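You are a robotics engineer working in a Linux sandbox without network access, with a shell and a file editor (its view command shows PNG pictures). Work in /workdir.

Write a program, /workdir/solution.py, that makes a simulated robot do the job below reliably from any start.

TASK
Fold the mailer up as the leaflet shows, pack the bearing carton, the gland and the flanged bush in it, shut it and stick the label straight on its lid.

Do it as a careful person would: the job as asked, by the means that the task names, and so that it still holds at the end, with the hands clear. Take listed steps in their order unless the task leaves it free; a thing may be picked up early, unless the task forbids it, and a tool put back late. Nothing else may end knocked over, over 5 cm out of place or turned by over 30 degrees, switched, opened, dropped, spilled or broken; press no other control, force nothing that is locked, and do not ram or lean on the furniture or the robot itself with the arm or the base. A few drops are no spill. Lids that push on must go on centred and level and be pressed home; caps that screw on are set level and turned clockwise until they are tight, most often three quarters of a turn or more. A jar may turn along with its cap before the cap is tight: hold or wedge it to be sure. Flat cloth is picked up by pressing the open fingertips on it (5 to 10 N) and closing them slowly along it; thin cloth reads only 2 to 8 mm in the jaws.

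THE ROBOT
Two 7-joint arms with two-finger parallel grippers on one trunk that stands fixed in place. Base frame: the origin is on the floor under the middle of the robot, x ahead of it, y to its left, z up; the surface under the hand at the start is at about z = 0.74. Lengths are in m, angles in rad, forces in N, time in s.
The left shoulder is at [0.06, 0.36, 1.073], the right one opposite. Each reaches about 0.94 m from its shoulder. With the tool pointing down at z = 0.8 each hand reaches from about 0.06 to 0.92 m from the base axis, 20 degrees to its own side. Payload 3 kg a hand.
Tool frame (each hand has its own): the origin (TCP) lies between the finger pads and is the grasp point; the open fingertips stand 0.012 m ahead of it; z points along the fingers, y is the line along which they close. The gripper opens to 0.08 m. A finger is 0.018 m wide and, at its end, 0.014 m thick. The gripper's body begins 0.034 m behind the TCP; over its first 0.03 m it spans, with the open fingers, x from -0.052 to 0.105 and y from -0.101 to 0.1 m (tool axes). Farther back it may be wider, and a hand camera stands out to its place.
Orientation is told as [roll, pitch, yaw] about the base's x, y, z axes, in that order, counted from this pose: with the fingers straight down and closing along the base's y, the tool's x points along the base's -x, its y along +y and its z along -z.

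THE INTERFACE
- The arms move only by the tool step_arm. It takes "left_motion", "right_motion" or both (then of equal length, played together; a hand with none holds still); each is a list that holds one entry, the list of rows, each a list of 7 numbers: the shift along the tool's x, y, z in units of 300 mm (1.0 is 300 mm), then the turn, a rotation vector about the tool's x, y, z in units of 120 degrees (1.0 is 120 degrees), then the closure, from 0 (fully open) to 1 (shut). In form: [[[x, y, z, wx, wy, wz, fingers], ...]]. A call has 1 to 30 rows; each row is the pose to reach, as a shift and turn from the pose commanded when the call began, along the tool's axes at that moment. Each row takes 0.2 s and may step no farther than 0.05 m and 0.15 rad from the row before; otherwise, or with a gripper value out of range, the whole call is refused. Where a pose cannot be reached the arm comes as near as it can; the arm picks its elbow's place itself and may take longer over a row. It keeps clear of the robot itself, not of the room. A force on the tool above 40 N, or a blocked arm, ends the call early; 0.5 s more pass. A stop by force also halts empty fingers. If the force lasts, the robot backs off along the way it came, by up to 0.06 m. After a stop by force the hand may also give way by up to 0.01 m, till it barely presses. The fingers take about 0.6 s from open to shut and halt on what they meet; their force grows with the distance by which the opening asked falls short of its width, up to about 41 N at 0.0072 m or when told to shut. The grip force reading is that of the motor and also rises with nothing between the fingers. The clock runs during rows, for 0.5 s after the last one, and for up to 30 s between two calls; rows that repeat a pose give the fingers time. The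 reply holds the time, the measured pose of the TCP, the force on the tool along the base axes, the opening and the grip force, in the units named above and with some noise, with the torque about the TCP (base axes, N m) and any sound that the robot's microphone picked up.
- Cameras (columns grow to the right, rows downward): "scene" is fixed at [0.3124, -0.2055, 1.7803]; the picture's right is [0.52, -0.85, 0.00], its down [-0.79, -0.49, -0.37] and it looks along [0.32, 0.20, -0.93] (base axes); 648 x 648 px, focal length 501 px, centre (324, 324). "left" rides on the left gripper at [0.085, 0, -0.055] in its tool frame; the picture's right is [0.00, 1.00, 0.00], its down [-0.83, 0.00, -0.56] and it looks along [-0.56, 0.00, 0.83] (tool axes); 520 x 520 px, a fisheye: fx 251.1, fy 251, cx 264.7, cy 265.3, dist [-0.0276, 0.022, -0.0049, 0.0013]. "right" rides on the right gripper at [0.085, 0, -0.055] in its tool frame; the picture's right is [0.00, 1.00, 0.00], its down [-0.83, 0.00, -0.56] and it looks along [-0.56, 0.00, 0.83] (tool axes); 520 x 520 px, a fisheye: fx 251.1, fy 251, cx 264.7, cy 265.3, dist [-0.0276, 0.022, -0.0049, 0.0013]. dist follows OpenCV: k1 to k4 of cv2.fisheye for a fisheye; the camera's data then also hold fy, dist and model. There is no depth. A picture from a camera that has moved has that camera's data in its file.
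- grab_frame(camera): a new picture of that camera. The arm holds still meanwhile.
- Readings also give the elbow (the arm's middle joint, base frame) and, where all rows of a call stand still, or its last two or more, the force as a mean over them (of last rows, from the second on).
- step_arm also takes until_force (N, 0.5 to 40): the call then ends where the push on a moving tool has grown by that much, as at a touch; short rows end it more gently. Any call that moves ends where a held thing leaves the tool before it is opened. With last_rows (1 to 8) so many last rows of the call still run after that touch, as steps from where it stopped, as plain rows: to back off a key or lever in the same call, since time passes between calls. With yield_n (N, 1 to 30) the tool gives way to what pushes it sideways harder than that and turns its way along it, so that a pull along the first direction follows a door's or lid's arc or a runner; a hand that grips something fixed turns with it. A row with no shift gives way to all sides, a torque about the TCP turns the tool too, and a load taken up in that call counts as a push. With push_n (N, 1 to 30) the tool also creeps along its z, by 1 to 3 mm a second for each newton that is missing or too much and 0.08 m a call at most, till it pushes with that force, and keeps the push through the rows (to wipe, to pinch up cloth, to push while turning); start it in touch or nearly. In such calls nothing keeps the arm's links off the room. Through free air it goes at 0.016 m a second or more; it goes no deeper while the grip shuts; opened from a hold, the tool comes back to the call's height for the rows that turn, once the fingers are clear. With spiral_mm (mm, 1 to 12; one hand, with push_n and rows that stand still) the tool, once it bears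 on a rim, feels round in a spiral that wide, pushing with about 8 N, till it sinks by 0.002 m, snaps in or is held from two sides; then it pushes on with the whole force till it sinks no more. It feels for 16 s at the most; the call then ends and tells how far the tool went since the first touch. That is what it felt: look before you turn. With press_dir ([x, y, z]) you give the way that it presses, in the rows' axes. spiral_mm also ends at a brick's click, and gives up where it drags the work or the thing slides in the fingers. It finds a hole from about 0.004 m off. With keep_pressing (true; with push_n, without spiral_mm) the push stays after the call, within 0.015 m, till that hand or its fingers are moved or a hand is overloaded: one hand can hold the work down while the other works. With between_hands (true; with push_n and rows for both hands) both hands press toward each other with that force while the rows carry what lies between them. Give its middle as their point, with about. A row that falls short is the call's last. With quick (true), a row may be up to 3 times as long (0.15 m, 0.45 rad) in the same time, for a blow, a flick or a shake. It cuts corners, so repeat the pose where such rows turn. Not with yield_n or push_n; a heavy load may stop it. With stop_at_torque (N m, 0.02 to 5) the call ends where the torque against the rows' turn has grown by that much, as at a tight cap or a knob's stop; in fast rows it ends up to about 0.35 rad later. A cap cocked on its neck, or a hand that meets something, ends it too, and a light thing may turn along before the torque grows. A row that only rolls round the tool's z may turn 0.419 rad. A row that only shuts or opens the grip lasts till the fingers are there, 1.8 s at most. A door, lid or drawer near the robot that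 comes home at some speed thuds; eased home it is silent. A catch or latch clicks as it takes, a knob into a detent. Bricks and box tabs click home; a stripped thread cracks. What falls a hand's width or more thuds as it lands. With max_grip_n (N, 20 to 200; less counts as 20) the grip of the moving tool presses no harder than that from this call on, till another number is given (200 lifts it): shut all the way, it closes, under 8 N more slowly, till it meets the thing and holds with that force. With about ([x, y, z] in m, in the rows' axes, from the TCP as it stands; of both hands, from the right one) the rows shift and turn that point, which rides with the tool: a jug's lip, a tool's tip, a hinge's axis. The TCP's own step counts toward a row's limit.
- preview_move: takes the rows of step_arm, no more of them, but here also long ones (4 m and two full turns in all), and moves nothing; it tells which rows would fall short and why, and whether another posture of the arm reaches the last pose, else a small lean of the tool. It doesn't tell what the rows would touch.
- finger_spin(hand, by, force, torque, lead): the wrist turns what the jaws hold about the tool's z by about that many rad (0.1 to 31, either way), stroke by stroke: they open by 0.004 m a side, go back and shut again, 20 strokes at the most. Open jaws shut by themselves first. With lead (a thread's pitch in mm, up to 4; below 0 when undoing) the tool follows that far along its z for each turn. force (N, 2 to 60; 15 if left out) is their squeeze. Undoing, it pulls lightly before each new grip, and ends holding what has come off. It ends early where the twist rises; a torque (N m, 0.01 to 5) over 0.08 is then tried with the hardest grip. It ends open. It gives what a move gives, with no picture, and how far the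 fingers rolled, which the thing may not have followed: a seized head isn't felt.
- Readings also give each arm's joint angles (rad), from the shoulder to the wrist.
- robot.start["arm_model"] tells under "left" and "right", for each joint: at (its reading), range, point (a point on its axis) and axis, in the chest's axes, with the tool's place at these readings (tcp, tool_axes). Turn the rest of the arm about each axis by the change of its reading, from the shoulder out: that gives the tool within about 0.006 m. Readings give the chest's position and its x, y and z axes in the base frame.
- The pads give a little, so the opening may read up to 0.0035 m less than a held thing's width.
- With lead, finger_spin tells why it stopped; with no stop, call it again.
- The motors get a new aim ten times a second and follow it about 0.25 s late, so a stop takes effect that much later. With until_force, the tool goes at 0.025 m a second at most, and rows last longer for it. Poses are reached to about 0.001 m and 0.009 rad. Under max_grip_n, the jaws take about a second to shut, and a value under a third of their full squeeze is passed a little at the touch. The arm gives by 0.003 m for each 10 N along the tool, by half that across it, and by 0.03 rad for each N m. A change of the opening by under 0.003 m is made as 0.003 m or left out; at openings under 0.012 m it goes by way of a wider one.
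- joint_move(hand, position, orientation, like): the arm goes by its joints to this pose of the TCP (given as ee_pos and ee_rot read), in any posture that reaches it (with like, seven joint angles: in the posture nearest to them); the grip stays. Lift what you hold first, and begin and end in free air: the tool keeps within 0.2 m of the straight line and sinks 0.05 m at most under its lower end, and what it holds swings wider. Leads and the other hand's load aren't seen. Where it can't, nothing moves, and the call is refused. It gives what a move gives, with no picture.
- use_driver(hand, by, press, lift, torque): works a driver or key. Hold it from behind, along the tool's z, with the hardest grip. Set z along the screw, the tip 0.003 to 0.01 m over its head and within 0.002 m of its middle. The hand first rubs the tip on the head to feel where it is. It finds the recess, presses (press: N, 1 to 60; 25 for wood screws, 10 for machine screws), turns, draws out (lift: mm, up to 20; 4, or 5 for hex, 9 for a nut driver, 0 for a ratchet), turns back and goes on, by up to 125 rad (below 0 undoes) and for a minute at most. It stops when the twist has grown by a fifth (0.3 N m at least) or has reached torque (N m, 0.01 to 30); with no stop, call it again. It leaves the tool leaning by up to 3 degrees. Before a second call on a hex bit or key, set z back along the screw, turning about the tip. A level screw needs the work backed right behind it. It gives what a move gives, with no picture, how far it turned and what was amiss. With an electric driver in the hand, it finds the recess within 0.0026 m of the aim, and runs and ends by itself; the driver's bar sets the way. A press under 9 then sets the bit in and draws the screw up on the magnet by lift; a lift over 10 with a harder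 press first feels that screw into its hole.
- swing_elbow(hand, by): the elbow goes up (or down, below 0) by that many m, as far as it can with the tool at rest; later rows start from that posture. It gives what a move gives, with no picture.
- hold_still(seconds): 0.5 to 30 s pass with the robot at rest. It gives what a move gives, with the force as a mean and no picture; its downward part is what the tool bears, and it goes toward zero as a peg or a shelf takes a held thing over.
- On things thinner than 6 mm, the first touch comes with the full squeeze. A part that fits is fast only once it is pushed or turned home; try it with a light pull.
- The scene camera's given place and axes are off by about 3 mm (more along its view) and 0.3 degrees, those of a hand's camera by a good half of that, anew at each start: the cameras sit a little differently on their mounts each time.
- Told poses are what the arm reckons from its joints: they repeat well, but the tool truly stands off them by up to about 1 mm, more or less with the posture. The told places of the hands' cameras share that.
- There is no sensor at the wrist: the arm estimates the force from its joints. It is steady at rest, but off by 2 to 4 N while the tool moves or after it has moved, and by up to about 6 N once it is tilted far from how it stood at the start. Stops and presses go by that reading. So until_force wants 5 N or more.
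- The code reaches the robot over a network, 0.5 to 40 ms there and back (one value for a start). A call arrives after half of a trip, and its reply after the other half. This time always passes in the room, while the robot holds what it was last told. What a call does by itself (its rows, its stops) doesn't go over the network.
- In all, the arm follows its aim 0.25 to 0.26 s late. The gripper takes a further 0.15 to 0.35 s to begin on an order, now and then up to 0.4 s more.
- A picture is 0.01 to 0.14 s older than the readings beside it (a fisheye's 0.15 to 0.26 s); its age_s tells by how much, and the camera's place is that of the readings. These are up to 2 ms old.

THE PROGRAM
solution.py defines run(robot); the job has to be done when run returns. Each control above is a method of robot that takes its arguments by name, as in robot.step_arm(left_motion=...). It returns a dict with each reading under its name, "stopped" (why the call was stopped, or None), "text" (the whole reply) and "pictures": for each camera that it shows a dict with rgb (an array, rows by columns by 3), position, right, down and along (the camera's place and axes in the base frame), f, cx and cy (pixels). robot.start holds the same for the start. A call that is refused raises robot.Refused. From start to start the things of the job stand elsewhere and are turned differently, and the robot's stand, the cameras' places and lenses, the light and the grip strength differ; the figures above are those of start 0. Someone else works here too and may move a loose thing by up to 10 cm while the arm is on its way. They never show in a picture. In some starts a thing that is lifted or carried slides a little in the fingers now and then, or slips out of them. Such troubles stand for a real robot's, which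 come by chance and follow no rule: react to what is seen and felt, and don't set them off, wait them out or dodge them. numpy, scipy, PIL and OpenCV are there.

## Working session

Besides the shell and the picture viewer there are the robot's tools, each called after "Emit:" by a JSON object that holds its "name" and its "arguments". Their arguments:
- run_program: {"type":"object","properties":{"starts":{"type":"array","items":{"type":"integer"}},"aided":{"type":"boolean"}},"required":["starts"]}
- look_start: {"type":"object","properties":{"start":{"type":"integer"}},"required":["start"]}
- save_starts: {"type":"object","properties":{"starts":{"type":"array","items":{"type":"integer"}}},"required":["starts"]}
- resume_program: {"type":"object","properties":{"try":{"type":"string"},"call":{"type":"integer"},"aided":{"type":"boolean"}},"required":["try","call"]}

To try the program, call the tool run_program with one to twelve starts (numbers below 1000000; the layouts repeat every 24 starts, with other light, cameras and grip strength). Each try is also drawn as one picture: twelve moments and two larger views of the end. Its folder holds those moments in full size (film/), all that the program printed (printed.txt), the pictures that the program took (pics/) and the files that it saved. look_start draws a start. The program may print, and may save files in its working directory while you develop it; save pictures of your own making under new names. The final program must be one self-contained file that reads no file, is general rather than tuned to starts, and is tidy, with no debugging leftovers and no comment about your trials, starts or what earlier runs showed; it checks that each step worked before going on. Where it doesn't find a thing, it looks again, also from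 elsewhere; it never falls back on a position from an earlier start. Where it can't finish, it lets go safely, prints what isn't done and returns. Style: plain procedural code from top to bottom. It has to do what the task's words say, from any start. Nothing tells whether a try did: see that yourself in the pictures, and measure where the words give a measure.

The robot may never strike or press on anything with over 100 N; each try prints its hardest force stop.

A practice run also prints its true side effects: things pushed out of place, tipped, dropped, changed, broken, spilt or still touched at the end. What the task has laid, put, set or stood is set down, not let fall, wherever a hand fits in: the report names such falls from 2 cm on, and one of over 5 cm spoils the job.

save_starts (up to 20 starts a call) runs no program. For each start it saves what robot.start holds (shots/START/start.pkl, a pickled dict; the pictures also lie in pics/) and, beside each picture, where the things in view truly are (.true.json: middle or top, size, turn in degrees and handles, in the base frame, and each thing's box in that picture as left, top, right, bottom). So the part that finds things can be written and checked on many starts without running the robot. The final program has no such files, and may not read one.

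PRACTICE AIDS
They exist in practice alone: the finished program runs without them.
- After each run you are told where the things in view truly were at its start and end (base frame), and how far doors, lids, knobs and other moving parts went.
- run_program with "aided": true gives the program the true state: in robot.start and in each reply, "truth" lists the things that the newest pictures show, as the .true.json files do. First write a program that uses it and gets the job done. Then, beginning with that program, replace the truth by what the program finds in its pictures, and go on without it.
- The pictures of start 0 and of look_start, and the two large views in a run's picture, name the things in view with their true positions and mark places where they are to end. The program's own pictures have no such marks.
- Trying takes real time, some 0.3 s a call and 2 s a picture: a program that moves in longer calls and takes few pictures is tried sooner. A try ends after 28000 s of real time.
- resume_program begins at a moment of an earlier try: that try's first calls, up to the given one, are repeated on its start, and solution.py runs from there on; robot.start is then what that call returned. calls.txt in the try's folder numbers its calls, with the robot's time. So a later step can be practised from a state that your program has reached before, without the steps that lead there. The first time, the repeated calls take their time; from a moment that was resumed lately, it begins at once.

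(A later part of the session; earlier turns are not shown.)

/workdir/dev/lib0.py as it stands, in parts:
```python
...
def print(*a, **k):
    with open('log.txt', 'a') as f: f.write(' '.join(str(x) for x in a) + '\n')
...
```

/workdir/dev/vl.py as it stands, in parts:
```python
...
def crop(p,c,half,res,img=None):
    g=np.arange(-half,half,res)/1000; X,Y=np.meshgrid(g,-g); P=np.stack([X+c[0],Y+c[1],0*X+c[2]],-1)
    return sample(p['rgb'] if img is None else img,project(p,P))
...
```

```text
truly, at the end (base frame, m): mailer middle [0.498, 0.092, 0.741], turned -90.0 degrees; label middle [0.498, 0.089, 0.806], turned -91.0 degrees; mailer left wall top middle [0.497, 0.187, 0.807], turned to 89.6 degrees (shut 90.0, open 0.0); label feeder middle [0.704, -0.366, 0.777], turned -69.0 degrees; mailer left outer wall middle [0.497, 0.19, 0.774], turned to 89.6 degrees (shut 90.0, open 0.0); mailer left lid wing middle [0.498, 0.179, 0.78], turned to 89.9 degrees (shut 90.0, open 0.0); mailer left inner wall middle [0.497, 0.183, 0.775], turned to 89.8 degrees (shut 90.0, open 0.0); mailer lid middle [0.498, 0.092, 0.804], turned to 91.5 degrees (shut 90.0, open 0.0); mailer front wall middle [0.438, 0.091, 0.774], turned to 89.4 degrees (shut 90.0, open 0.0); mailer tuck flap middle [0.442, 0.091, 0.773], turned to 88.1 degrees (shut 90.0, open 0.0); mailer back wall middle [0.556, 0.092, 0.774], turned to 90.8 degrees (shut 90.0, open 0.0)
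truly, parts that move: mailer front wall turns from 90 (shut) to 0 (open) degrees: 0 at the start, 0 to 142.9 on the way, 89.4 at the end; mailer right front ear turns from 90 (shut) to 0 (open) degrees: -0 at the start, -16.9 to 167.7 on the way, 89.5 at the end; mailer tuck flap turns from 90 (shut) to 0 (open) degrees: -0 at the start, -0 to 116.2 on the way, 88.1 at the end; mailer lid turns from 90 (shut) to 0 (open) degrees: -0 at the start, -2.4 to 91.5 on the way, 91.5 at the end; mailer left front ear turns from 90 (shut) to 0 (open) degrees: -0 at the start, -3.9 to 169.5 on the way, 89.5 at the end; mailer right lid wing turns from 90 (shut) to 0 (open) degrees: 0 at the start, 0 to 172 on the way, 103.2 at the end; mailer left lid wing turns from 90 (shut) to 0 (open) degrees: 0 at the start, 0 to 172 on the way, 89.9 at the end; mailer back wall turns from 90 (shut) to 0 (open) degrees: -0 at the start, -0.1 to 91.2 on the way, 90.8 at the end
The mailer is folded, packed, shut and labelled.

start 282: the program ran to its end; ended at 774 s after 443 calls; force stops 1, the hardest at 40 N; side effects: none; picture: runs/182_start282/film.png
truly, at the start (base frame, m): mailer middle [0.572, -0.097, 0.742], turned -120.0 degrees; bearing carton middle [0.484, 0.208, 0.748], turned -147.0 degrees; mailer inside top [0.576, -0.099, 0.743], turned -120.0 degrees; gland middle [0.696, 0.124, 0.748], turned -111.0 degrees; flanged bush middle [0.722, 0.314, 0.749], turned -63.0 degrees; label middle [0.652, -0.385, 0.815], turned -114.0 degrees; mailer right back ear middle [0.59, -0.247, 0.742], turned to 0.0 degrees (shut 90.0, open 0.0); mailer right wall top middle [0.489, -0.241, 0.742], turned to 0.0 degrees (shut 90.0, open 0.0); mailer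 right outer wall middle [0.507, -0.21, 0.742], turned to 0.0 degrees (shut 90.0, open 0.0); mailer left front ear middle [0.555, 0.053, 0.741], turned to -0.0 degrees (shut 90.0, open 0.0); mailer right inner wall middle [0.472, -0.272, 0.742], turned to 0.0 degrees (shut 90.0, open 0.0); mailer right lid wing middle [0.675, -0.284, 0.741], turned to 0.0 degrees (shut 90.0, open 0.0); label feeder middle [0.691, -0.403, 0.777], turned -114.0 degrees; mailer back wall middle [0.652, -0.142, 0.742], turned to -0.0 degrees (shut 90.0, open 0.0); mailer right front ear middle [0.434, -0.157, 0.741], turned to 0.0 degrees (shut 90.0, open 0.0); mailer left wall top middle [0.656, 0.048, 0.742], turned to 0.0 degrees (shut 90.0, open 0.0)
truly, at the end (base frame, m): mailer middle [0.518, 0.094, 0.741], turned -90.0 degrees; label middle [0.518, 0.094, 0.806], turned -90.0 degrees; label feeder middle [0.691, -0.403, 0.777], turned -114.0 degrees; mailer left wall top middle [0.518, 0.189, 0.807], turned to 88.2 degrees (shut 90.0, open 0.0); mailer left outer wall middle [0.518, 0.192, 0.774], turned to 89.6 degrees (shut 90.0, open 0.0); mailer left inner wall middle [0.518, 0.185, 0.775], turned to 91.1 degrees (shut 90.0, open 0.0); mailer left lid wing middle [0.519, 0.18, 0.78], turned to 90.8 degrees (shut 90.0, open 0.0); mailer lid middle [0.518, 0.094, 0.804], turned to 91.5 degrees (shut 90.0, open 0.0); mailer front wall middle [0.458, 0.094, 0.774], turned to 89.4 degrees (shut 90.0, open 0.0); mailer tuck flap middle [0.462, 0.094, 0.773], turned to 88.1 degrees (shut 90.0, open 0.0); mailer back wall middle [0.576, 0.094, 0.774], turned to 90.8 degrees (shut 90.0, open 0.0)
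truly, parts that move: mailer right back ear turns from 90 (shut) to 0 (open) degrees: 0 at the start, 0 to 172 on the way, 89.5 at the end; mailer right wall top turns from 90 (shut) to 0 (open) degrees: 0 at the start, 0 to 98.9 on the way, 89 at the end; mailer right outer wall turns from 90 (shut) to 0 (open) degrees: 0 at the start, 0 to 90.4 on the way, 89.6 at the end; mailer left front ear turns from 90 (shut) to 0 (open) degrees: -0 at the start, -2 to 170.9 on the way, 89.5 at the end; mailer right inner wall turns from 90 (shut) to 0 (open) degrees: 0 at the start, 0 to 108.7 on the way, 90.4 at the end; mailer right lid wing turns from 90 (shut) to 0 (open) degrees: 0 at the start, 0 to 172 on the way, 103.2 at the end; mailer back wall turns from 90 (shut) to 0 (open) degrees: -0 at the start, -0 to 91.2 on the way, 90.8 at the end; mailer right front ear turns from 90 (shut) to 0 (open) degrees: 0 at the start, -15.1 to 172 on the way, 89.5 at the end
The mailer is folded, packed, shut and labelled.

start 283: the program ran to its end; ended at 712 s after 413 calls; force stops 0; side effects: none; picture: runs/182_start283/film.png
truly, at the start (base frame, m): mailer middle [0.47, -0.128, 0.741], turned -120.0 degrees; bearing carton middle [0.584, 0.121, 0.748], turned -116.0 degrees; mailer inside top [0.474, -0.13, 0.743], turned -120.0 degrees; gland middle [0.633, 0.205, 0.748], turned -59.0 degrees; flanged bush middle [0.646, 0.306, 0.749], turned -64.0 degrees; label middle [0.406, -0.497, 0.815], turned -77.0 degrees; mailer right lid wing middle [0.574, -0.314, 0.741], turned to 0.0 degrees (shut 90.0, open 0.0); mailer left inner wall middle [0.57, 0.048, 0.741], turned to 0.0 degrees (shut 90.0, open 0.0); mailer lid middle [0.628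, -0.217, 0.741], turned to -0.0 degrees (shut 90.0, open 0.0); mailer tuck flap middle [0.703, -0.26, 0.741], turned to -0.0 degrees (shut 90.0, open 0.0); mailer left wall top middle [0.552, 0.017, 0.741], turned to 0.0 degrees (shut 90.0, open 0.0); mailer right back ear middle [0.489, -0.278, 0.741], turned to 0.0 degrees (shut 90.0, open 0.0); mailer left front ear middle [0.451, 0.022, 0.741], turned to -0.0 degrees (shut 90.0, open 0.0); label feeder middle [0.448, -0.488, 0.777], turned -77.0 degrees; mailer back wall middle [0.55, -0.173, 0.741], turned to -0.0 degrees (shut 90.0, open 0.0); mailer left outer wall middle [0.535, -0.014, 0.741], turned to -0.0 degrees (shut 90.0, open 0.0)
truly, at the end (base frame, m): mailer middle [0.488, 0.091, 0.741], turned -90.0 degrees; label middle [0.487, 0.089, 0.806], turned -91.0 degrees; label feeder middle [0.448, -0.488, 0.777], turned -77.0 degrees; mailer left wall top middle [0.488, 0.186, 0.807], turned to 89.4 degrees (shut 90.0, open 0.0); mailer left outer wall middle [0.489, 0.189, 0.774], turned to 89.6 degrees (shut 90.0, open 0.0); mailer left inner wall middle [0.488, 0.182, 0.775], turned to 90.0 degrees (shut 90.0, open 0.0); mailer left lid wing middle [0.489, 0.177, 0.78], turned to 90.7 degrees (shut 90.0, open 0.0); mailer lid middle [0.489, 0.091, 0.804], turned to 91.5 degrees (shut 90.0, open 0.0); mailer front wall middle [0.429, 0.091, 0.774], turned to 89.4 degrees (shut 90.0, open 0.0); mailer tuck flap middle [0.432, 0.091, 0.773], turned to 88.1 degrees (shut 90.0, open 0.0); mailer back wall middle [0.546, 0.09, 0.774], turned to 90.8 degrees (shut 90.0, open 0.0)
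truly, parts that move: mailer right lid wing turns from 90 (shut) to 0 (open) degrees: 0 at the start, 0 to 172 on the way, 103.2 at the end; mailer left inner wall turns from 90 (shut) to 0 (open) degrees: 0 at the start, 0 to 109.7 on the way, 90 at the end; mailer lid turns from 90 (shut) to 0 (open) degrees: -0 at the start, -2.3 to 91.5 on the way, 91.5 at the end; mailer tuck flap turns from 90 (shut) to 0 (open) degrees: -0 at the start, -0 to 114.5 on the way, 88.1 at the end; mailer left wall top turns from 90 (shut) to 0 (open) degrees: 0 at the start, 0 to 99.3 on the way, 89.4 at the end; mailer right back ear turns from 90 (shut) to 0 (open) degrees: 0 at the start, 0 to 172 on the way, 89.5 at the end; mailer left front ear turns from 90 (shut) to 0 (open) degrees: -0 at the start, -2.7 to 171.2 on the way, 89.5 at the end; mailer back wall turns from 90 (shut) to 0 (open) degrees: -0 at the start, -0.3 to 91.2 on the way, 90.8 at the end
The mailer is folded, packed, shut and labelled.

start 285: the program ran to its end; ended at 783 s after 442 calls; force stops 0; side effects: none; picture: runs/182_start285/film.png
truly, at the start (base frame, m): mailer middle [0.511, -0.079, 0.741], turned 135.0 degrees; bearing carton middle [0.694, 0.255, 0.748], turned 66.0 degrees; mailer inside top [0.509, -0.082, 0.743], turned 135.0 degrees; gland middle [0.548, 0.243, 0.748], turned 74.0 degrees; flanged bush middle [0.426, 0.223, 0.749], turned 25.0 degrees; label middle [0.586, -0.44, 0.815], turned -93.0 degrees; mailer left outer wall middle [0.604, -0.172, 0.741], turned to -0.0 degrees (shut 90.0, open 0.0); mailer right front ear middle [0.489, 0.07, 0.741], turned to -0.0 degrees (shut 90.0, open 0.0); mailer left back ear middle [0.534, -0.229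, 0.741], turned to 0.0 degrees (shut 90.0, open 0.0); mailer left wall top middle [0.63, -0.197, 0.741], turned to 0.0 degrees (shut 90.0, open 0.0); mailer back wall middle [0.447, -0.144, 0.741], turned to -0.0 degrees (shut 90.0, open 0.0); mailer left inner wall middle [0.655, -0.222, 0.741], turned to 0.0 degrees (shut 90.0, open 0.0); mailer left front ear middle [0.661, -0.101, 0.741], turned to -0.0 degrees (shut 90.0, open 0.0); mailer left lid wing middle [0.462, -0.287, 0.741], turned to 0.0 degrees (shut 90.0, open 0.0); mailer front wall middle [0.576, -0.015, 0.741], turned to 0.0 degrees (shut 90.0, open 0.0); mailer lid middle [0.383, -0.208, 0.741], turned to -0.0 degrees (shut 90.0, open 0.0)
truly, at the end (base frame, m): label middle [0.478, 0.092, 0.806], turned -90.0 degrees; label feeder middle [0.629, -0.442, 0.777], turned -93.0 degrees; mailer left wall top middle [0.476, 0.189, 0.807], turned to 89.3 degrees (shut 90.0, open 0.0); mailer left outer wall middle [0.476, 0.192, 0.774], turned to 89.6 degrees (shut 90.0, open 0.0); mailer left lid wing middle [0.477, 0.181, 0.78], turned to 89.2 degrees (shut 90.0, open 0.0); mailer lid middle [0.477, 0.094, 0.804], turned to 91.5 degrees (shut 90.0, open 0.0); mailer back wall middle [0.535, 0.094, 0.774], turned to 90.8 degrees (shut 90.0, open 0.0); mailer front wall middle [0.417, 0.094, 0.774], turned to 89.3 degrees (shut 90.0, open 0.0); mailer tuck flap middle [0.42, 0.094, 0.773], turned to 88.1 degrees (shut 90.0, open 0.0)
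truly, parts that move: mailer left outer wall turns from 90 (shut) to 0 (open) degrees: -0 at the start, -0 to 90.4 on the way, 89.6 at the end; mailer right front ear turns from 90 (shut) to 0 (open) degrees: -0 at the start, -17.3 to 169.5 on the way, 89.5 at the end; mailer left back ear turns from 90 (shut) to 0 (open) degrees: 0 at the start, 0 to 172 on the way, 89.5 at the end; mailer left wall top turns from 90 (shut) to 0 (open) degrees: 0 at the start, 0 to 98 on the way, 89.3 at the end; mailer back wall turns from 90 (shut) to 0 (open) degrees: -0 at the start, -0 to 91.8 on the way, 90.8 at the end; mailer left inner wall turns from 90 (shut) to 0 (open) degrees: 0 at the start, 0 to 109.3 on the way, 90.1 at the end; mailer left front ear turns from 90 (shut) to 0 (open) degrees: -0 at the start, -4.3 to 166.7 on the way, 89.5 at the end; mailer left lid wing turns from 90 (shut) to 0 (open) degrees: 0 at the start, -3.2 to 172 on the way, 89.2 at the end
The mailer is folded, packed, shut and labelled.

start 286: the program ran to its end; ended at 769 s after 429 calls; force stops 0; side effects: none; picture: runs/182_start286/film.png
truly, at the start (base frame, m): mailer middle [0.638, 0.017, 0.741], turned 151.0 degrees; bearing carton middle [0.753, 0.386, 0.748], turned -136.0 degrees; mailer inside top [0.636, 0.013, 0.743], turned 151.0 degrees; gland middle [0.579, 0.36, 0.748], turned -62.0 degrees; flanged bush middle [0.793, 0.295, 0.749], turned 170.0 degrees; label middle [0.728, -0.355, 0.815], turned -82.0 degrees; mailer lid middle [0.551, -0.143, 0.741], turned to -0.0 degrees (shut 90.0, open 0.0); mailer tuck flap middle [0.509, -0.218, 0.741], turned to -0.0 degrees (shut 90.0, open 0.0); mailer left lid wing middle [0.648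, -0.196, 0.741], turned to 0.0 degrees (shut 90.0, open 0.0); mailer back wall middle [0.594, -0.064, 0.741], turned to -0.0 degrees (shut 90.0, open 0.0); mailer left back ear middle [0.701, -0.121, 0.741], turned to 0.0 degrees (shut 90.0, open 0.0); mailer right lid wing middle [0.453, -0.09, 0.741], turned to 0.0 degrees (shut 90.0, open 0.0); mailer right back ear middle [0.488, -0.004, 0.741], turned to 0.0 degrees (shut 90.0, open 0.0); mailer right front ear middle [0.575, 0.154, 0.741], turned to -0.0 degrees (shut 90.0, open 0.0); label feeder middle [0.77, -0.349, 0.777], turned -82.0 degrees; mailer left outer wall middle [0.753, -0.046, 0.741], turned to -0.0 degrees (shut 90.0, open 0.0)
truly, at the end (base frame, m): mailer middle [0.577, 0.099, 0.741], turned -89.0 degrees; gland middle [0.543, 0.149, 0.751], turned -88.0 degrees; label middle [0.575, 0.094, 0.806], turned -89.0 degrees; mailer left wall top middle [0.576, 0.194, 0.807], turned to 89.5 degrees (shut 90.0, open 0.0); mailer left outer wall middle [0.576, 0.197, 0.774], turned to 89.6 degrees (shut 90.0, open 0.0); mailer left inner wall middle [0.576, 0.19, 0.775], turned to 89.9 degrees (shut 90.0, open 0.0); mailer left lid wing middle [0.577, 0.185, 0.78], turned to 91.2 degrees (shut 90.0, open 0.0); label feeder middle [0.77, -0.349, 0.777], turned -82.0 degrees; mailer lid middle [0.578, 0.099, 0.804], turned to 91.5 degrees (shut 90.0, open 0.0); mailer front wall middle [0.518, 0.098, 0.774], turned to 89.4 degrees (shut 90.0, open 0.0); mailer tuck flap middle [0.521, 0.098, 0.773], turned to 88.1 degrees (shut 90.0, open 0.0); mailer back wall middle [0.636, 0.1, 0.774], turned to 90.8 degrees (shut 90.0, open 0.0)
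truly, parts that move: mailer lid turns from 90 (shut) to 0 (open) degrees: -0 at the start, -2.3 to 91.5 on the way, 91.5 at the end; mailer tuck flap turns from 90 (shut) to 0 (open) degrees: -0 at the start, -0 to 114.8 on the way, 88.1 at the end; mailer left lid wing turns from 90 (shut) to 0 (open) degrees: 0 at the start, 0 to 172 on the way, 91.2 at the end; mailer back wall turns from 90 (shut) to 0 (open) degrees: -0 at the start, -0.1 to 91.2 on the way, 90.8 at the end; mailer left back ear turns from 90 (shut) to 0 (open) degrees: 0 at the start, 0 to 172 on the way, 89.5 at the end; mailer right lid wing turns from 90 (shut) to 0 (open) degrees: 0 at the start, 0 to 172 on the way, 103.1 at the end; mailer right back ear turns from 90 (shut) to 0 (open) degrees: 0 at the start, 0 to 172 on the way, 89.5 at the end; mailer right front ear turns from 90 (shut) to 0 (open) degrees: -0 at the start, -13.6 to 172 on the way, 89.5 at the end
The mailer is folded, packed, shut and labelled.

start 289: the program ran to its end; ended at 775 s after 455 calls; force stops 0; side effects: none; picture: runs/182_start289/film.png
truly, at the start (base frame, m): mailer middle [0.58, -0.236, 0.741], turned -8.0 degrees; bearing carton middle [0.45, 0.166, 0.748], turned -34.0 degrees; mailer inside top [0.58, -0.232, 0.743], turned -8.0 degrees; gland middle [0.652, 0.284, 0.748], turned 131.0 degrees; flanged bush middle [0.396, 0.071, 0.749], turned 149.0 degrees; label middle [0.435, -0.415, 0.815], turned -119.0 degrees; mailer left outer wall middle [0.45, -0.218, 0.741], turned to -0.0 degrees (shut 90.0, open 0.0); mailer left front ear middle [0.447, -0.308, 0.741], turned to -0.0 degrees (shut 90.0, open 0.0); mailer left wall top middle [0.414, -0.212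, 0.741], turned to 0.0 degrees (shut 90.0, open 0.0); mailer left inner wall middle [0.379, -0.208, 0.741], turned to 0.0 degrees (shut 90.0, open 0.0); mailer left back ear middle [0.472, -0.13, 0.741], turned to 0.0 degrees (shut 90.0, open 0.0); mailer front wall middle [0.567, -0.326, 0.741], turned to 0.0 degrees (shut 90.0, open 0.0); mailer back wall middle [0.592, -0.145, 0.741], turned to -0.0 degrees (shut 90.0, open 0.0); label feeder middle [0.473, -0.436, 0.777], turned -119.0 degrees; mailer left lid wing middle [0.495, -0.04, 0.741], turned to 0.0 degrees (shut 90.0, open 0.0); mailer tuck flap middle [0.617, 0.029, 0.741], turned to -0.0 degrees (shut 90.0, open 0.0)
truly, at the end (base frame, m): label middle [0.476, 0.087, 0.806], turned -89.0 degrees; label feeder middle [0.472, -0.436, 0.777], turned -119.0 degrees; mailer left wall top middle [0.477, 0.183, 0.807], turned to 89.0 degrees (shut 90.0, open 0.0); mailer left outer wall middle [0.477, 0.187, 0.774], turned to 89.6 degrees (shut 90.0, open 0.0); mailer left inner wall middle [0.477, 0.18, 0.775], turned to 90.4 degrees (shut 90.0, open 0.0); mailer left lid wing middle [0.478, 0.175, 0.78], turned to 91.4 degrees (shut 90.0, open 0.0); mailer lid middle [0.479, 0.088, 0.804], turned to 91.5 degrees (shut 90.0, open 0.0); mailer back wall middle [0.537, 0.089, 0.774], turned to 90.8 degrees (shut 90.0, open 0.0); mailer tuck flap middle [0.422, 0.087, 0.773], turned to 88.1 degrees (shut 90.0, open 0.0); mailer front wall middle [0.419, 0.087, 0.774], turned to 89.4 degrees (shut 90.0, open 0.0)
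truly, parts that move: mailer left outer wall turns from 90 (shut) to 0 (open) degrees: -0 at the start, -0 to 90.4 on the way, 89.6 at the end; mailer left front ear turns from 90 (shut) to 0 (open) degrees: -0 at the start, -2.5 to 172 on the way, 89.5 at the end; mailer left wall top turns from 90 (shut) to 0 (open) degrees: 0 at the start, 0 to 98.4 on the way, 89 at the end; mailer left inner wall turns from 90 (shut) to 0 (open) degrees: 0 at the start, 0 to 109.8 on the way, 90.4 at the end; mailer left back ear turns from 90 (shut) to 0 (open) degrees: 0 at the start, 0 to 172 on the way, 89.5 at the end; mailer front wall turns from 90 (shut) to 0 (open) degrees: 0 at the start, 0 to 142.6 on the way, 89.4 at the end; mailer back wall turns from 90 (shut) to 0 (open) degrees: -0 at the start, -0.1 to 91.2 on the way, 90.8 at the end; mailer left lid wing turns from 90 (shut) to 0 (open) degrees: 0 at the start, 0 to 172 on the way, 91.4 at the end
The mailer is folded, packed, shut and labelled.
```

```bash
cd /workdir; python3 - <<'E'
import glob,re,os
from PIL import Image, ImageDraw
runs=sorted(glob.glob('runs/182_start*'))
A=Image.new('RGB',(4*380,3*380)); B=Image.new('RGB',(4*380,3*380))
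for k,r in enumerate(runs):
    P=sorted(glob.glob(r+'/pics/*.png')); N=[int(os.path.basename(p)[:3]) for p in P]
    i=max(j for j in range(len(P)-1) if N[j+1]-N[j]>30)
    im=Image.open(P[i]).convert('RGB').crop((100,60,520,480)).resize((380,380)); ImageDraw.Draw(im).text((4,4),r[-3:]+' '+os.path.basename(P[i]),fill='red'); A.paste(im,(k%4*380,k//4*380))
    im=Image.open(sorted(glob.glob(r+'/film/*.png'))[-1]).convert('RGB').resize((380,380)); ImageDraw.Draw(im).text((4,4),r[-3:],fill='red'); B.paste(im,(k%4*380,k//4*380))
    L=[l.split() for l in open(r+'/calls.txt') if re.match(r'\d+ [\d.]+ s',l)]; jm=[i for i,l in enumerate(L) if l[3]=='joint_move']
    print(r[-3:],'calls in packing',jm[-2]-jm[-3],open(r+'/printed.txt').read().strip())
A.save('/tmp/a.png'); B.save('/tmp/b.png')
E
cmp solution.py runs/182_start289/solution.py && echo same
```

```text
274 calls in packing 72 The mailer is folded, packed, shut and labelled.
275 calls in packing 72 The mailer is folded, packed, shut and labelled.
276 calls in packing 84 The mailer is folded, packed, shut and labelled.
277 calls in packing 72 The mailer is folded, packed, shut and labelled.
278 calls in packing 72 The mailer is folded, packed, shut and labelled.
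279 calls in packing 72 The mailer is folded, packed, shut and labelled.
280 calls in packing 72 The mailer is folded, packed, shut and labelled.
282 calls in packing 116 The mailer is folded, packed, shut and labelled.
283 calls in packing 72 The mailer is folded, packed, shut and labelled.
285 calls in packing 84 The mailer is folded, packed, shut and labelled.
286 calls in packing 72 The mailer is folded, packed, shut and labelled.
289 calls in packing 126 The mailer is folded, packed, shut and labelled.
same
```

View /tmp/a.png

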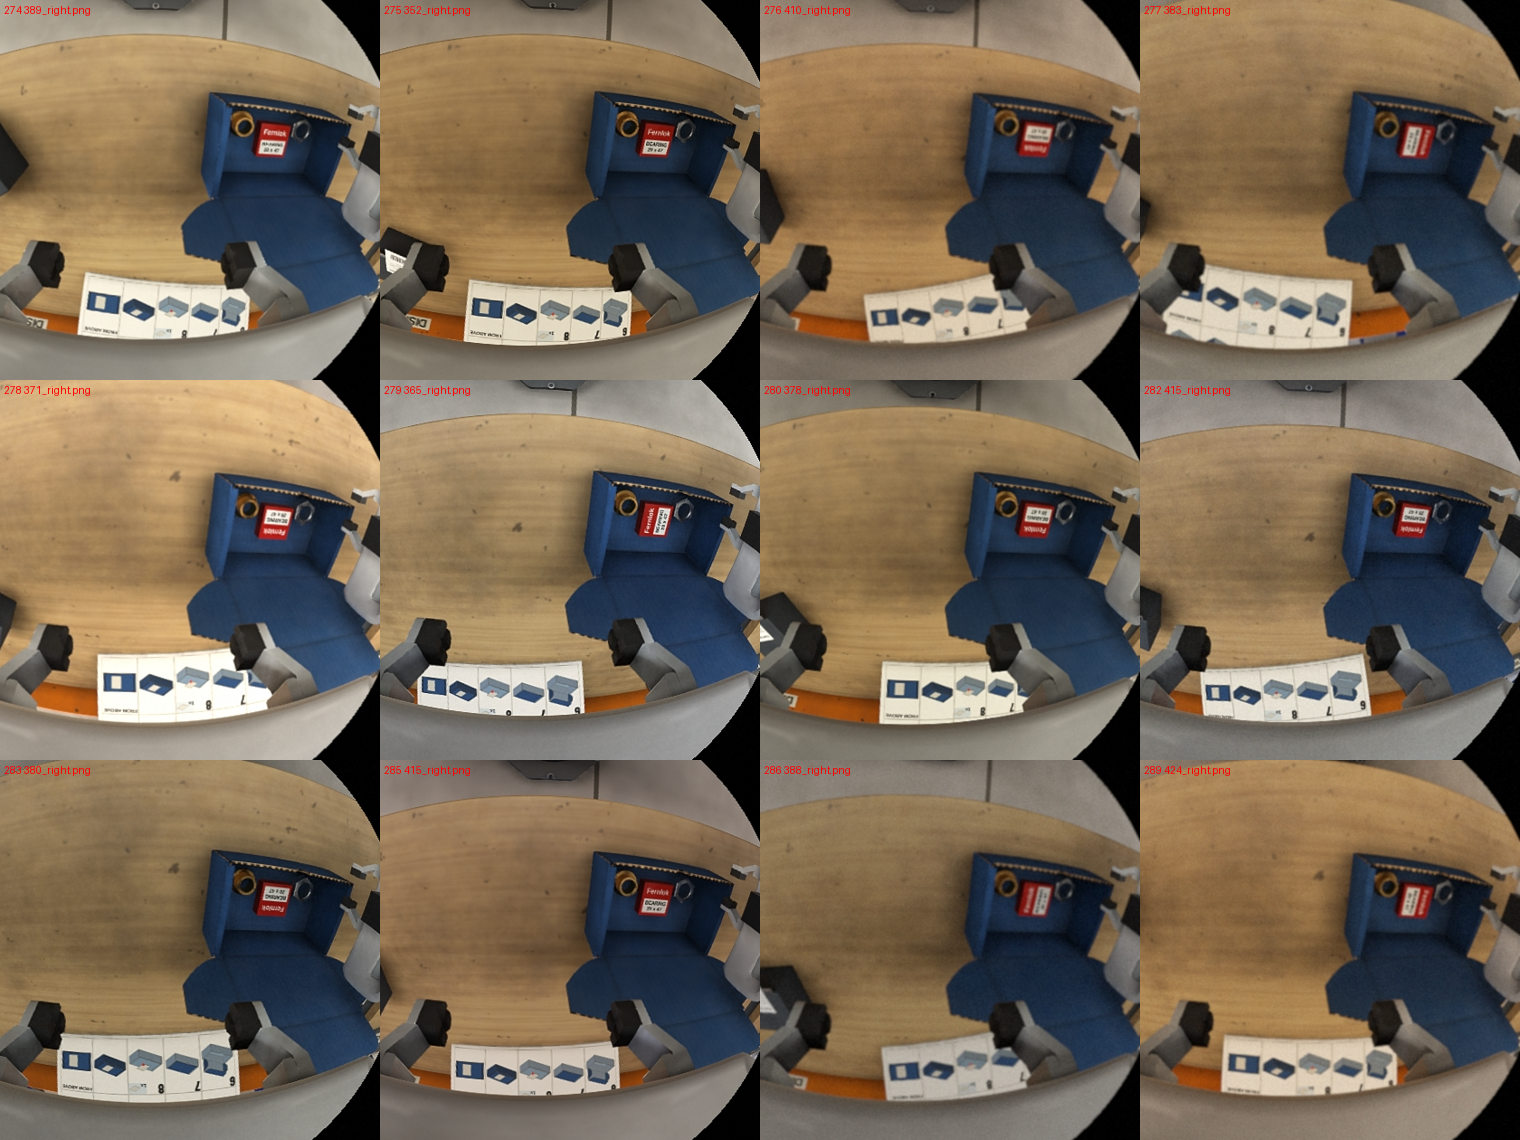

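View /tmp/b.png

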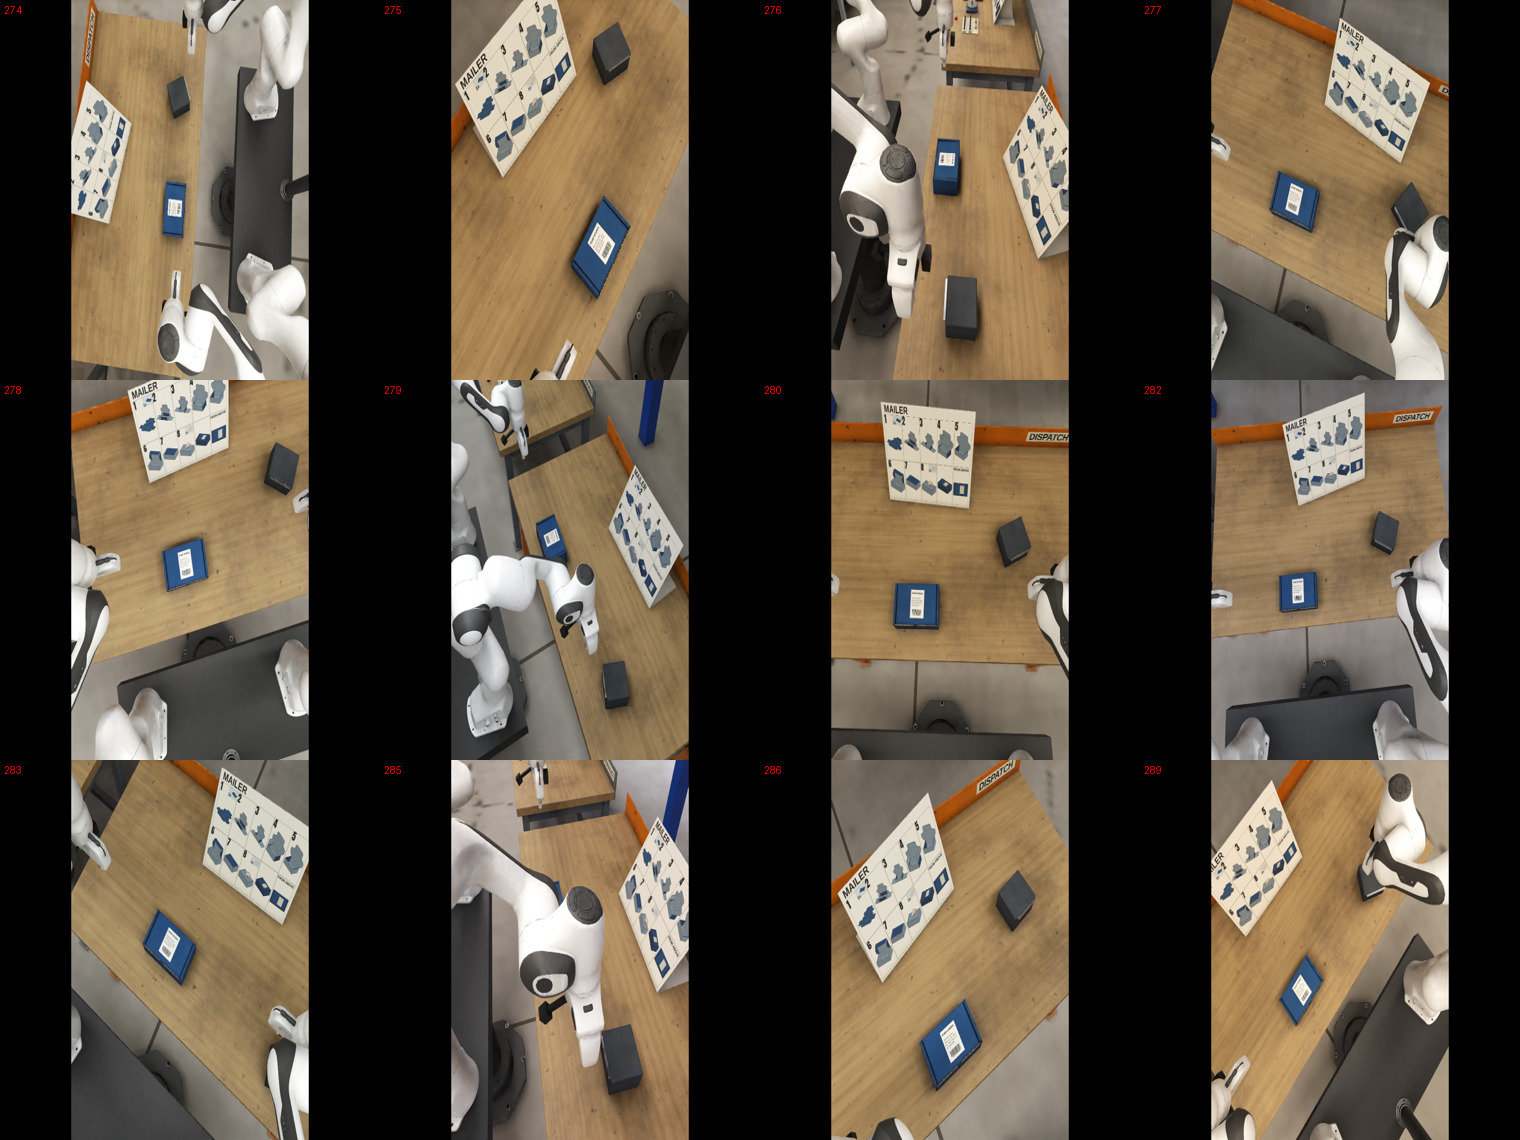

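```bash
cd /workdir; grep -n "^def pick_part" -A28 solution.py | cut -d- -f2-; python3 - <<'E'
import glob,re,os
for s in (274,276,282,285,289):
    r='runs/182_start%d'%s
    L=[l.split() for l in open(r+'/calls.txt') if re.match(r'\d+ [\d.]+ s',l)]; jm=[i for i,l in enumerate(L) if l[3]=='joint_move']
    P=sorted(glob.glob(r+'/pics/*.png'))[3:]; G=[i for i,l in enumerate(L) if l[3]=='grab_frame']; cam={i:os.path.basename(p)[:5] for i,p in zip(G,P)}
    print(s,''.join(' '+cam[i]+' ' if i in cam else '.' if L[i][3]=='step_arm' else '' for i in range(jm[-3],jm[-2])))
E
```

```text
883:def pick_part(name):
    """Takes a part from the table with the left hand, if a last look shows it where it was. Returns the grasp, or None."""
    part, grasp = S['parts'][name], choose_grasp(name)
    travel('left', part_pose(part, 65, grasp, 80), 100)
    seen = see_part(name, take_pictures('left'))
    twist = wrap(seen[2] - part[2], PART_PERIOD[name])
    if np.hypot(seen[0] - part[0], seen[1] - part[1]) > 0.012 or abs(twist) > 12:
        return None
    grasp = (grasp[0] + twist, grasp[1])
    travel('left', part_pose(seen, 26, grasp, 80), 30)
    if not play({'left': [part_pose(seen, GRASP_HEIGHT, grasp, 80)]}, step=4):
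        grip('left', 0, 3, max_grip_n=20)
        if holds_part(name):
            return grasp
        let_go('left', 80)
    move('left', raised(S['aim']['left'], 55))
    return None


def parking_spot(way, name):
    """None if the part is out of the blank's way and in easy reach, else the nearest free spot that is."""
    cage = [(x, y, 0) for x in (-175, 175) for y in (-90, 90, 140)]
    hand_room = [(x, y, 0) for x in (-260, -300, -340) for y in (-25, 15)] + [(-215, 85, 0), (-260, 85, 0)]
    swept = np.vstack([place(frame, np.vstack([OUTLINE, cage])) for frame in way] + [place(way[-1], hand_room)])[:, :2]

    def clear(spot, margin):
        return (spot[1] > way[-1][1] + 0.212 + margin / 1000 and from_shoulder('left', spot)[0] > 0.316 + margin / 1000
                and 1000 * np.linalg.norm(swept - spot, axis=1).min() > PART_RADIUS[name] + margin)
    here = np.array(S['parts'][name][:2])
274 ..... 307_r . 310_l .... 316_r .. 321_r ...... 329_r . 332_l .... 339_r .. 343_r ...... 351_r . 354_l .... 361_r .. 365_r ...... 373_r .
276 ..... 316_r .......... 329_r . 332_l .... 338_r .. 342_r ...... 351_r . 354_l .... 360_r .. 364_r ...... 373_r . 376_l .... 382_r .. 386_r ...... 395_r .
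282 ...... 288_r . 291_l ....... 301_r . 304_l .. 308_r .......... 321_r . 324_l .... 330_r .. 334_r ...... 343_r .......... 355_r . 358_l .... 365_r .. 369_r ...... 377_r . 380_l .... 387_r .. 391_r ...... 399_r .
285 ..... 320_r .......... 333_r . 336_l .... 342_r .. 347_r ...... 355_r . 358_l .... 364_r .. 369_r ...... 377_r . 380_l .... 386_r .. 391_r ...... 399_r .
289 ..... 285_r . 288_l .... 295_r .... 301_r ... 306_l ... 312_r . 315_l .... 321_r .. 325_r ...... 334_r . 337_l .... 343_r .... 349_r .... 356_l . 359_l ... 364_r . 367_l .... 373_r .. 378_r ...... 386_r . 389_l .... 395_r .. 400_r ...... 408_r .
```

```bash
cd /workdir; python3 - <<'E'
from PIL import Image, ImageDraw
N=[(282,'291_left'),(282,'304_left'),(289,'288_left'),(289,'306_left'),(289,'337_left'),(289,'359_left')]
A=Image.new('RGB',(3*400,2*400))
for k,(s,n) in enumerate(N):
    im=Image.open('runs/182_start%d/pics/%s.png'%(s,n)).convert('RGB').resize((400,400)); ImageDraw.Draw(im).text((4,4),'%d %s'%(s,n),fill='red'); A.paste(im,(k%3*400,k//3*400))
A.save('/tmp/a.png')
E
python3 -m py_compile solution.py && cmp solution.py bak/c19/solution_v5.py && echo final-ok
```

```text
final-ok
```

View /tmp/a.png

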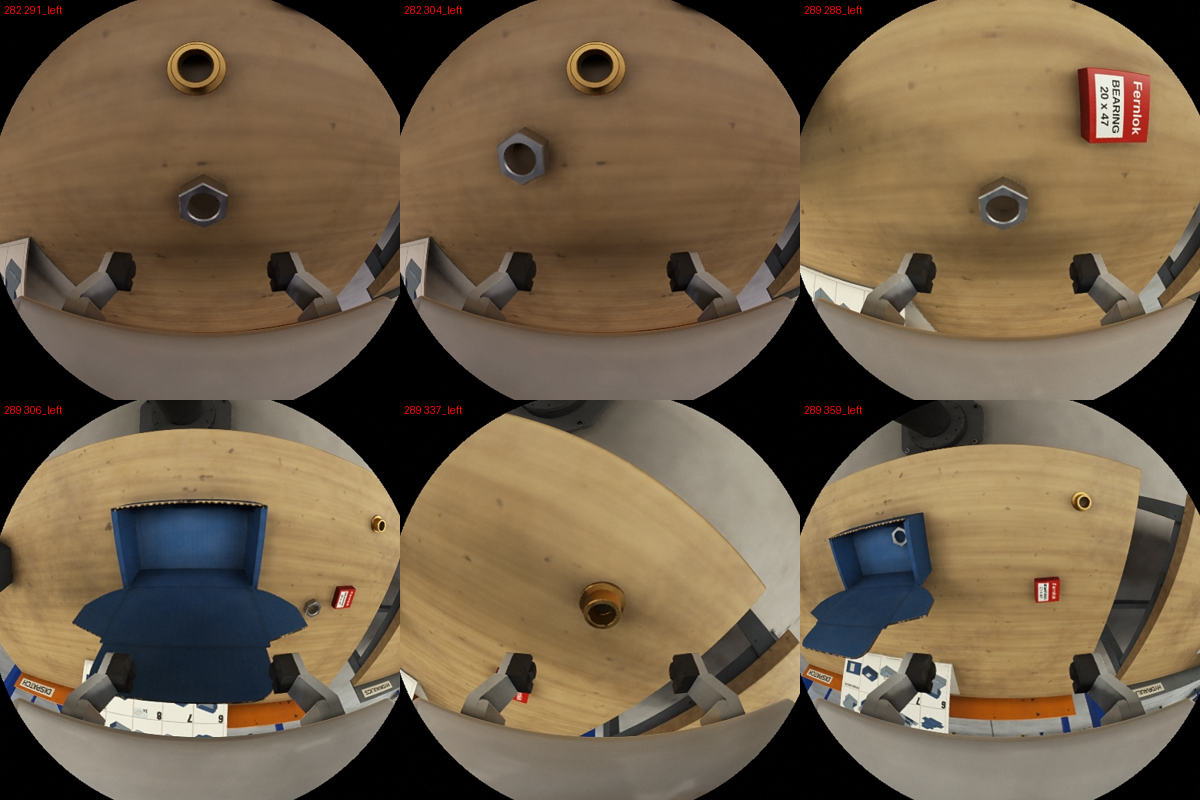

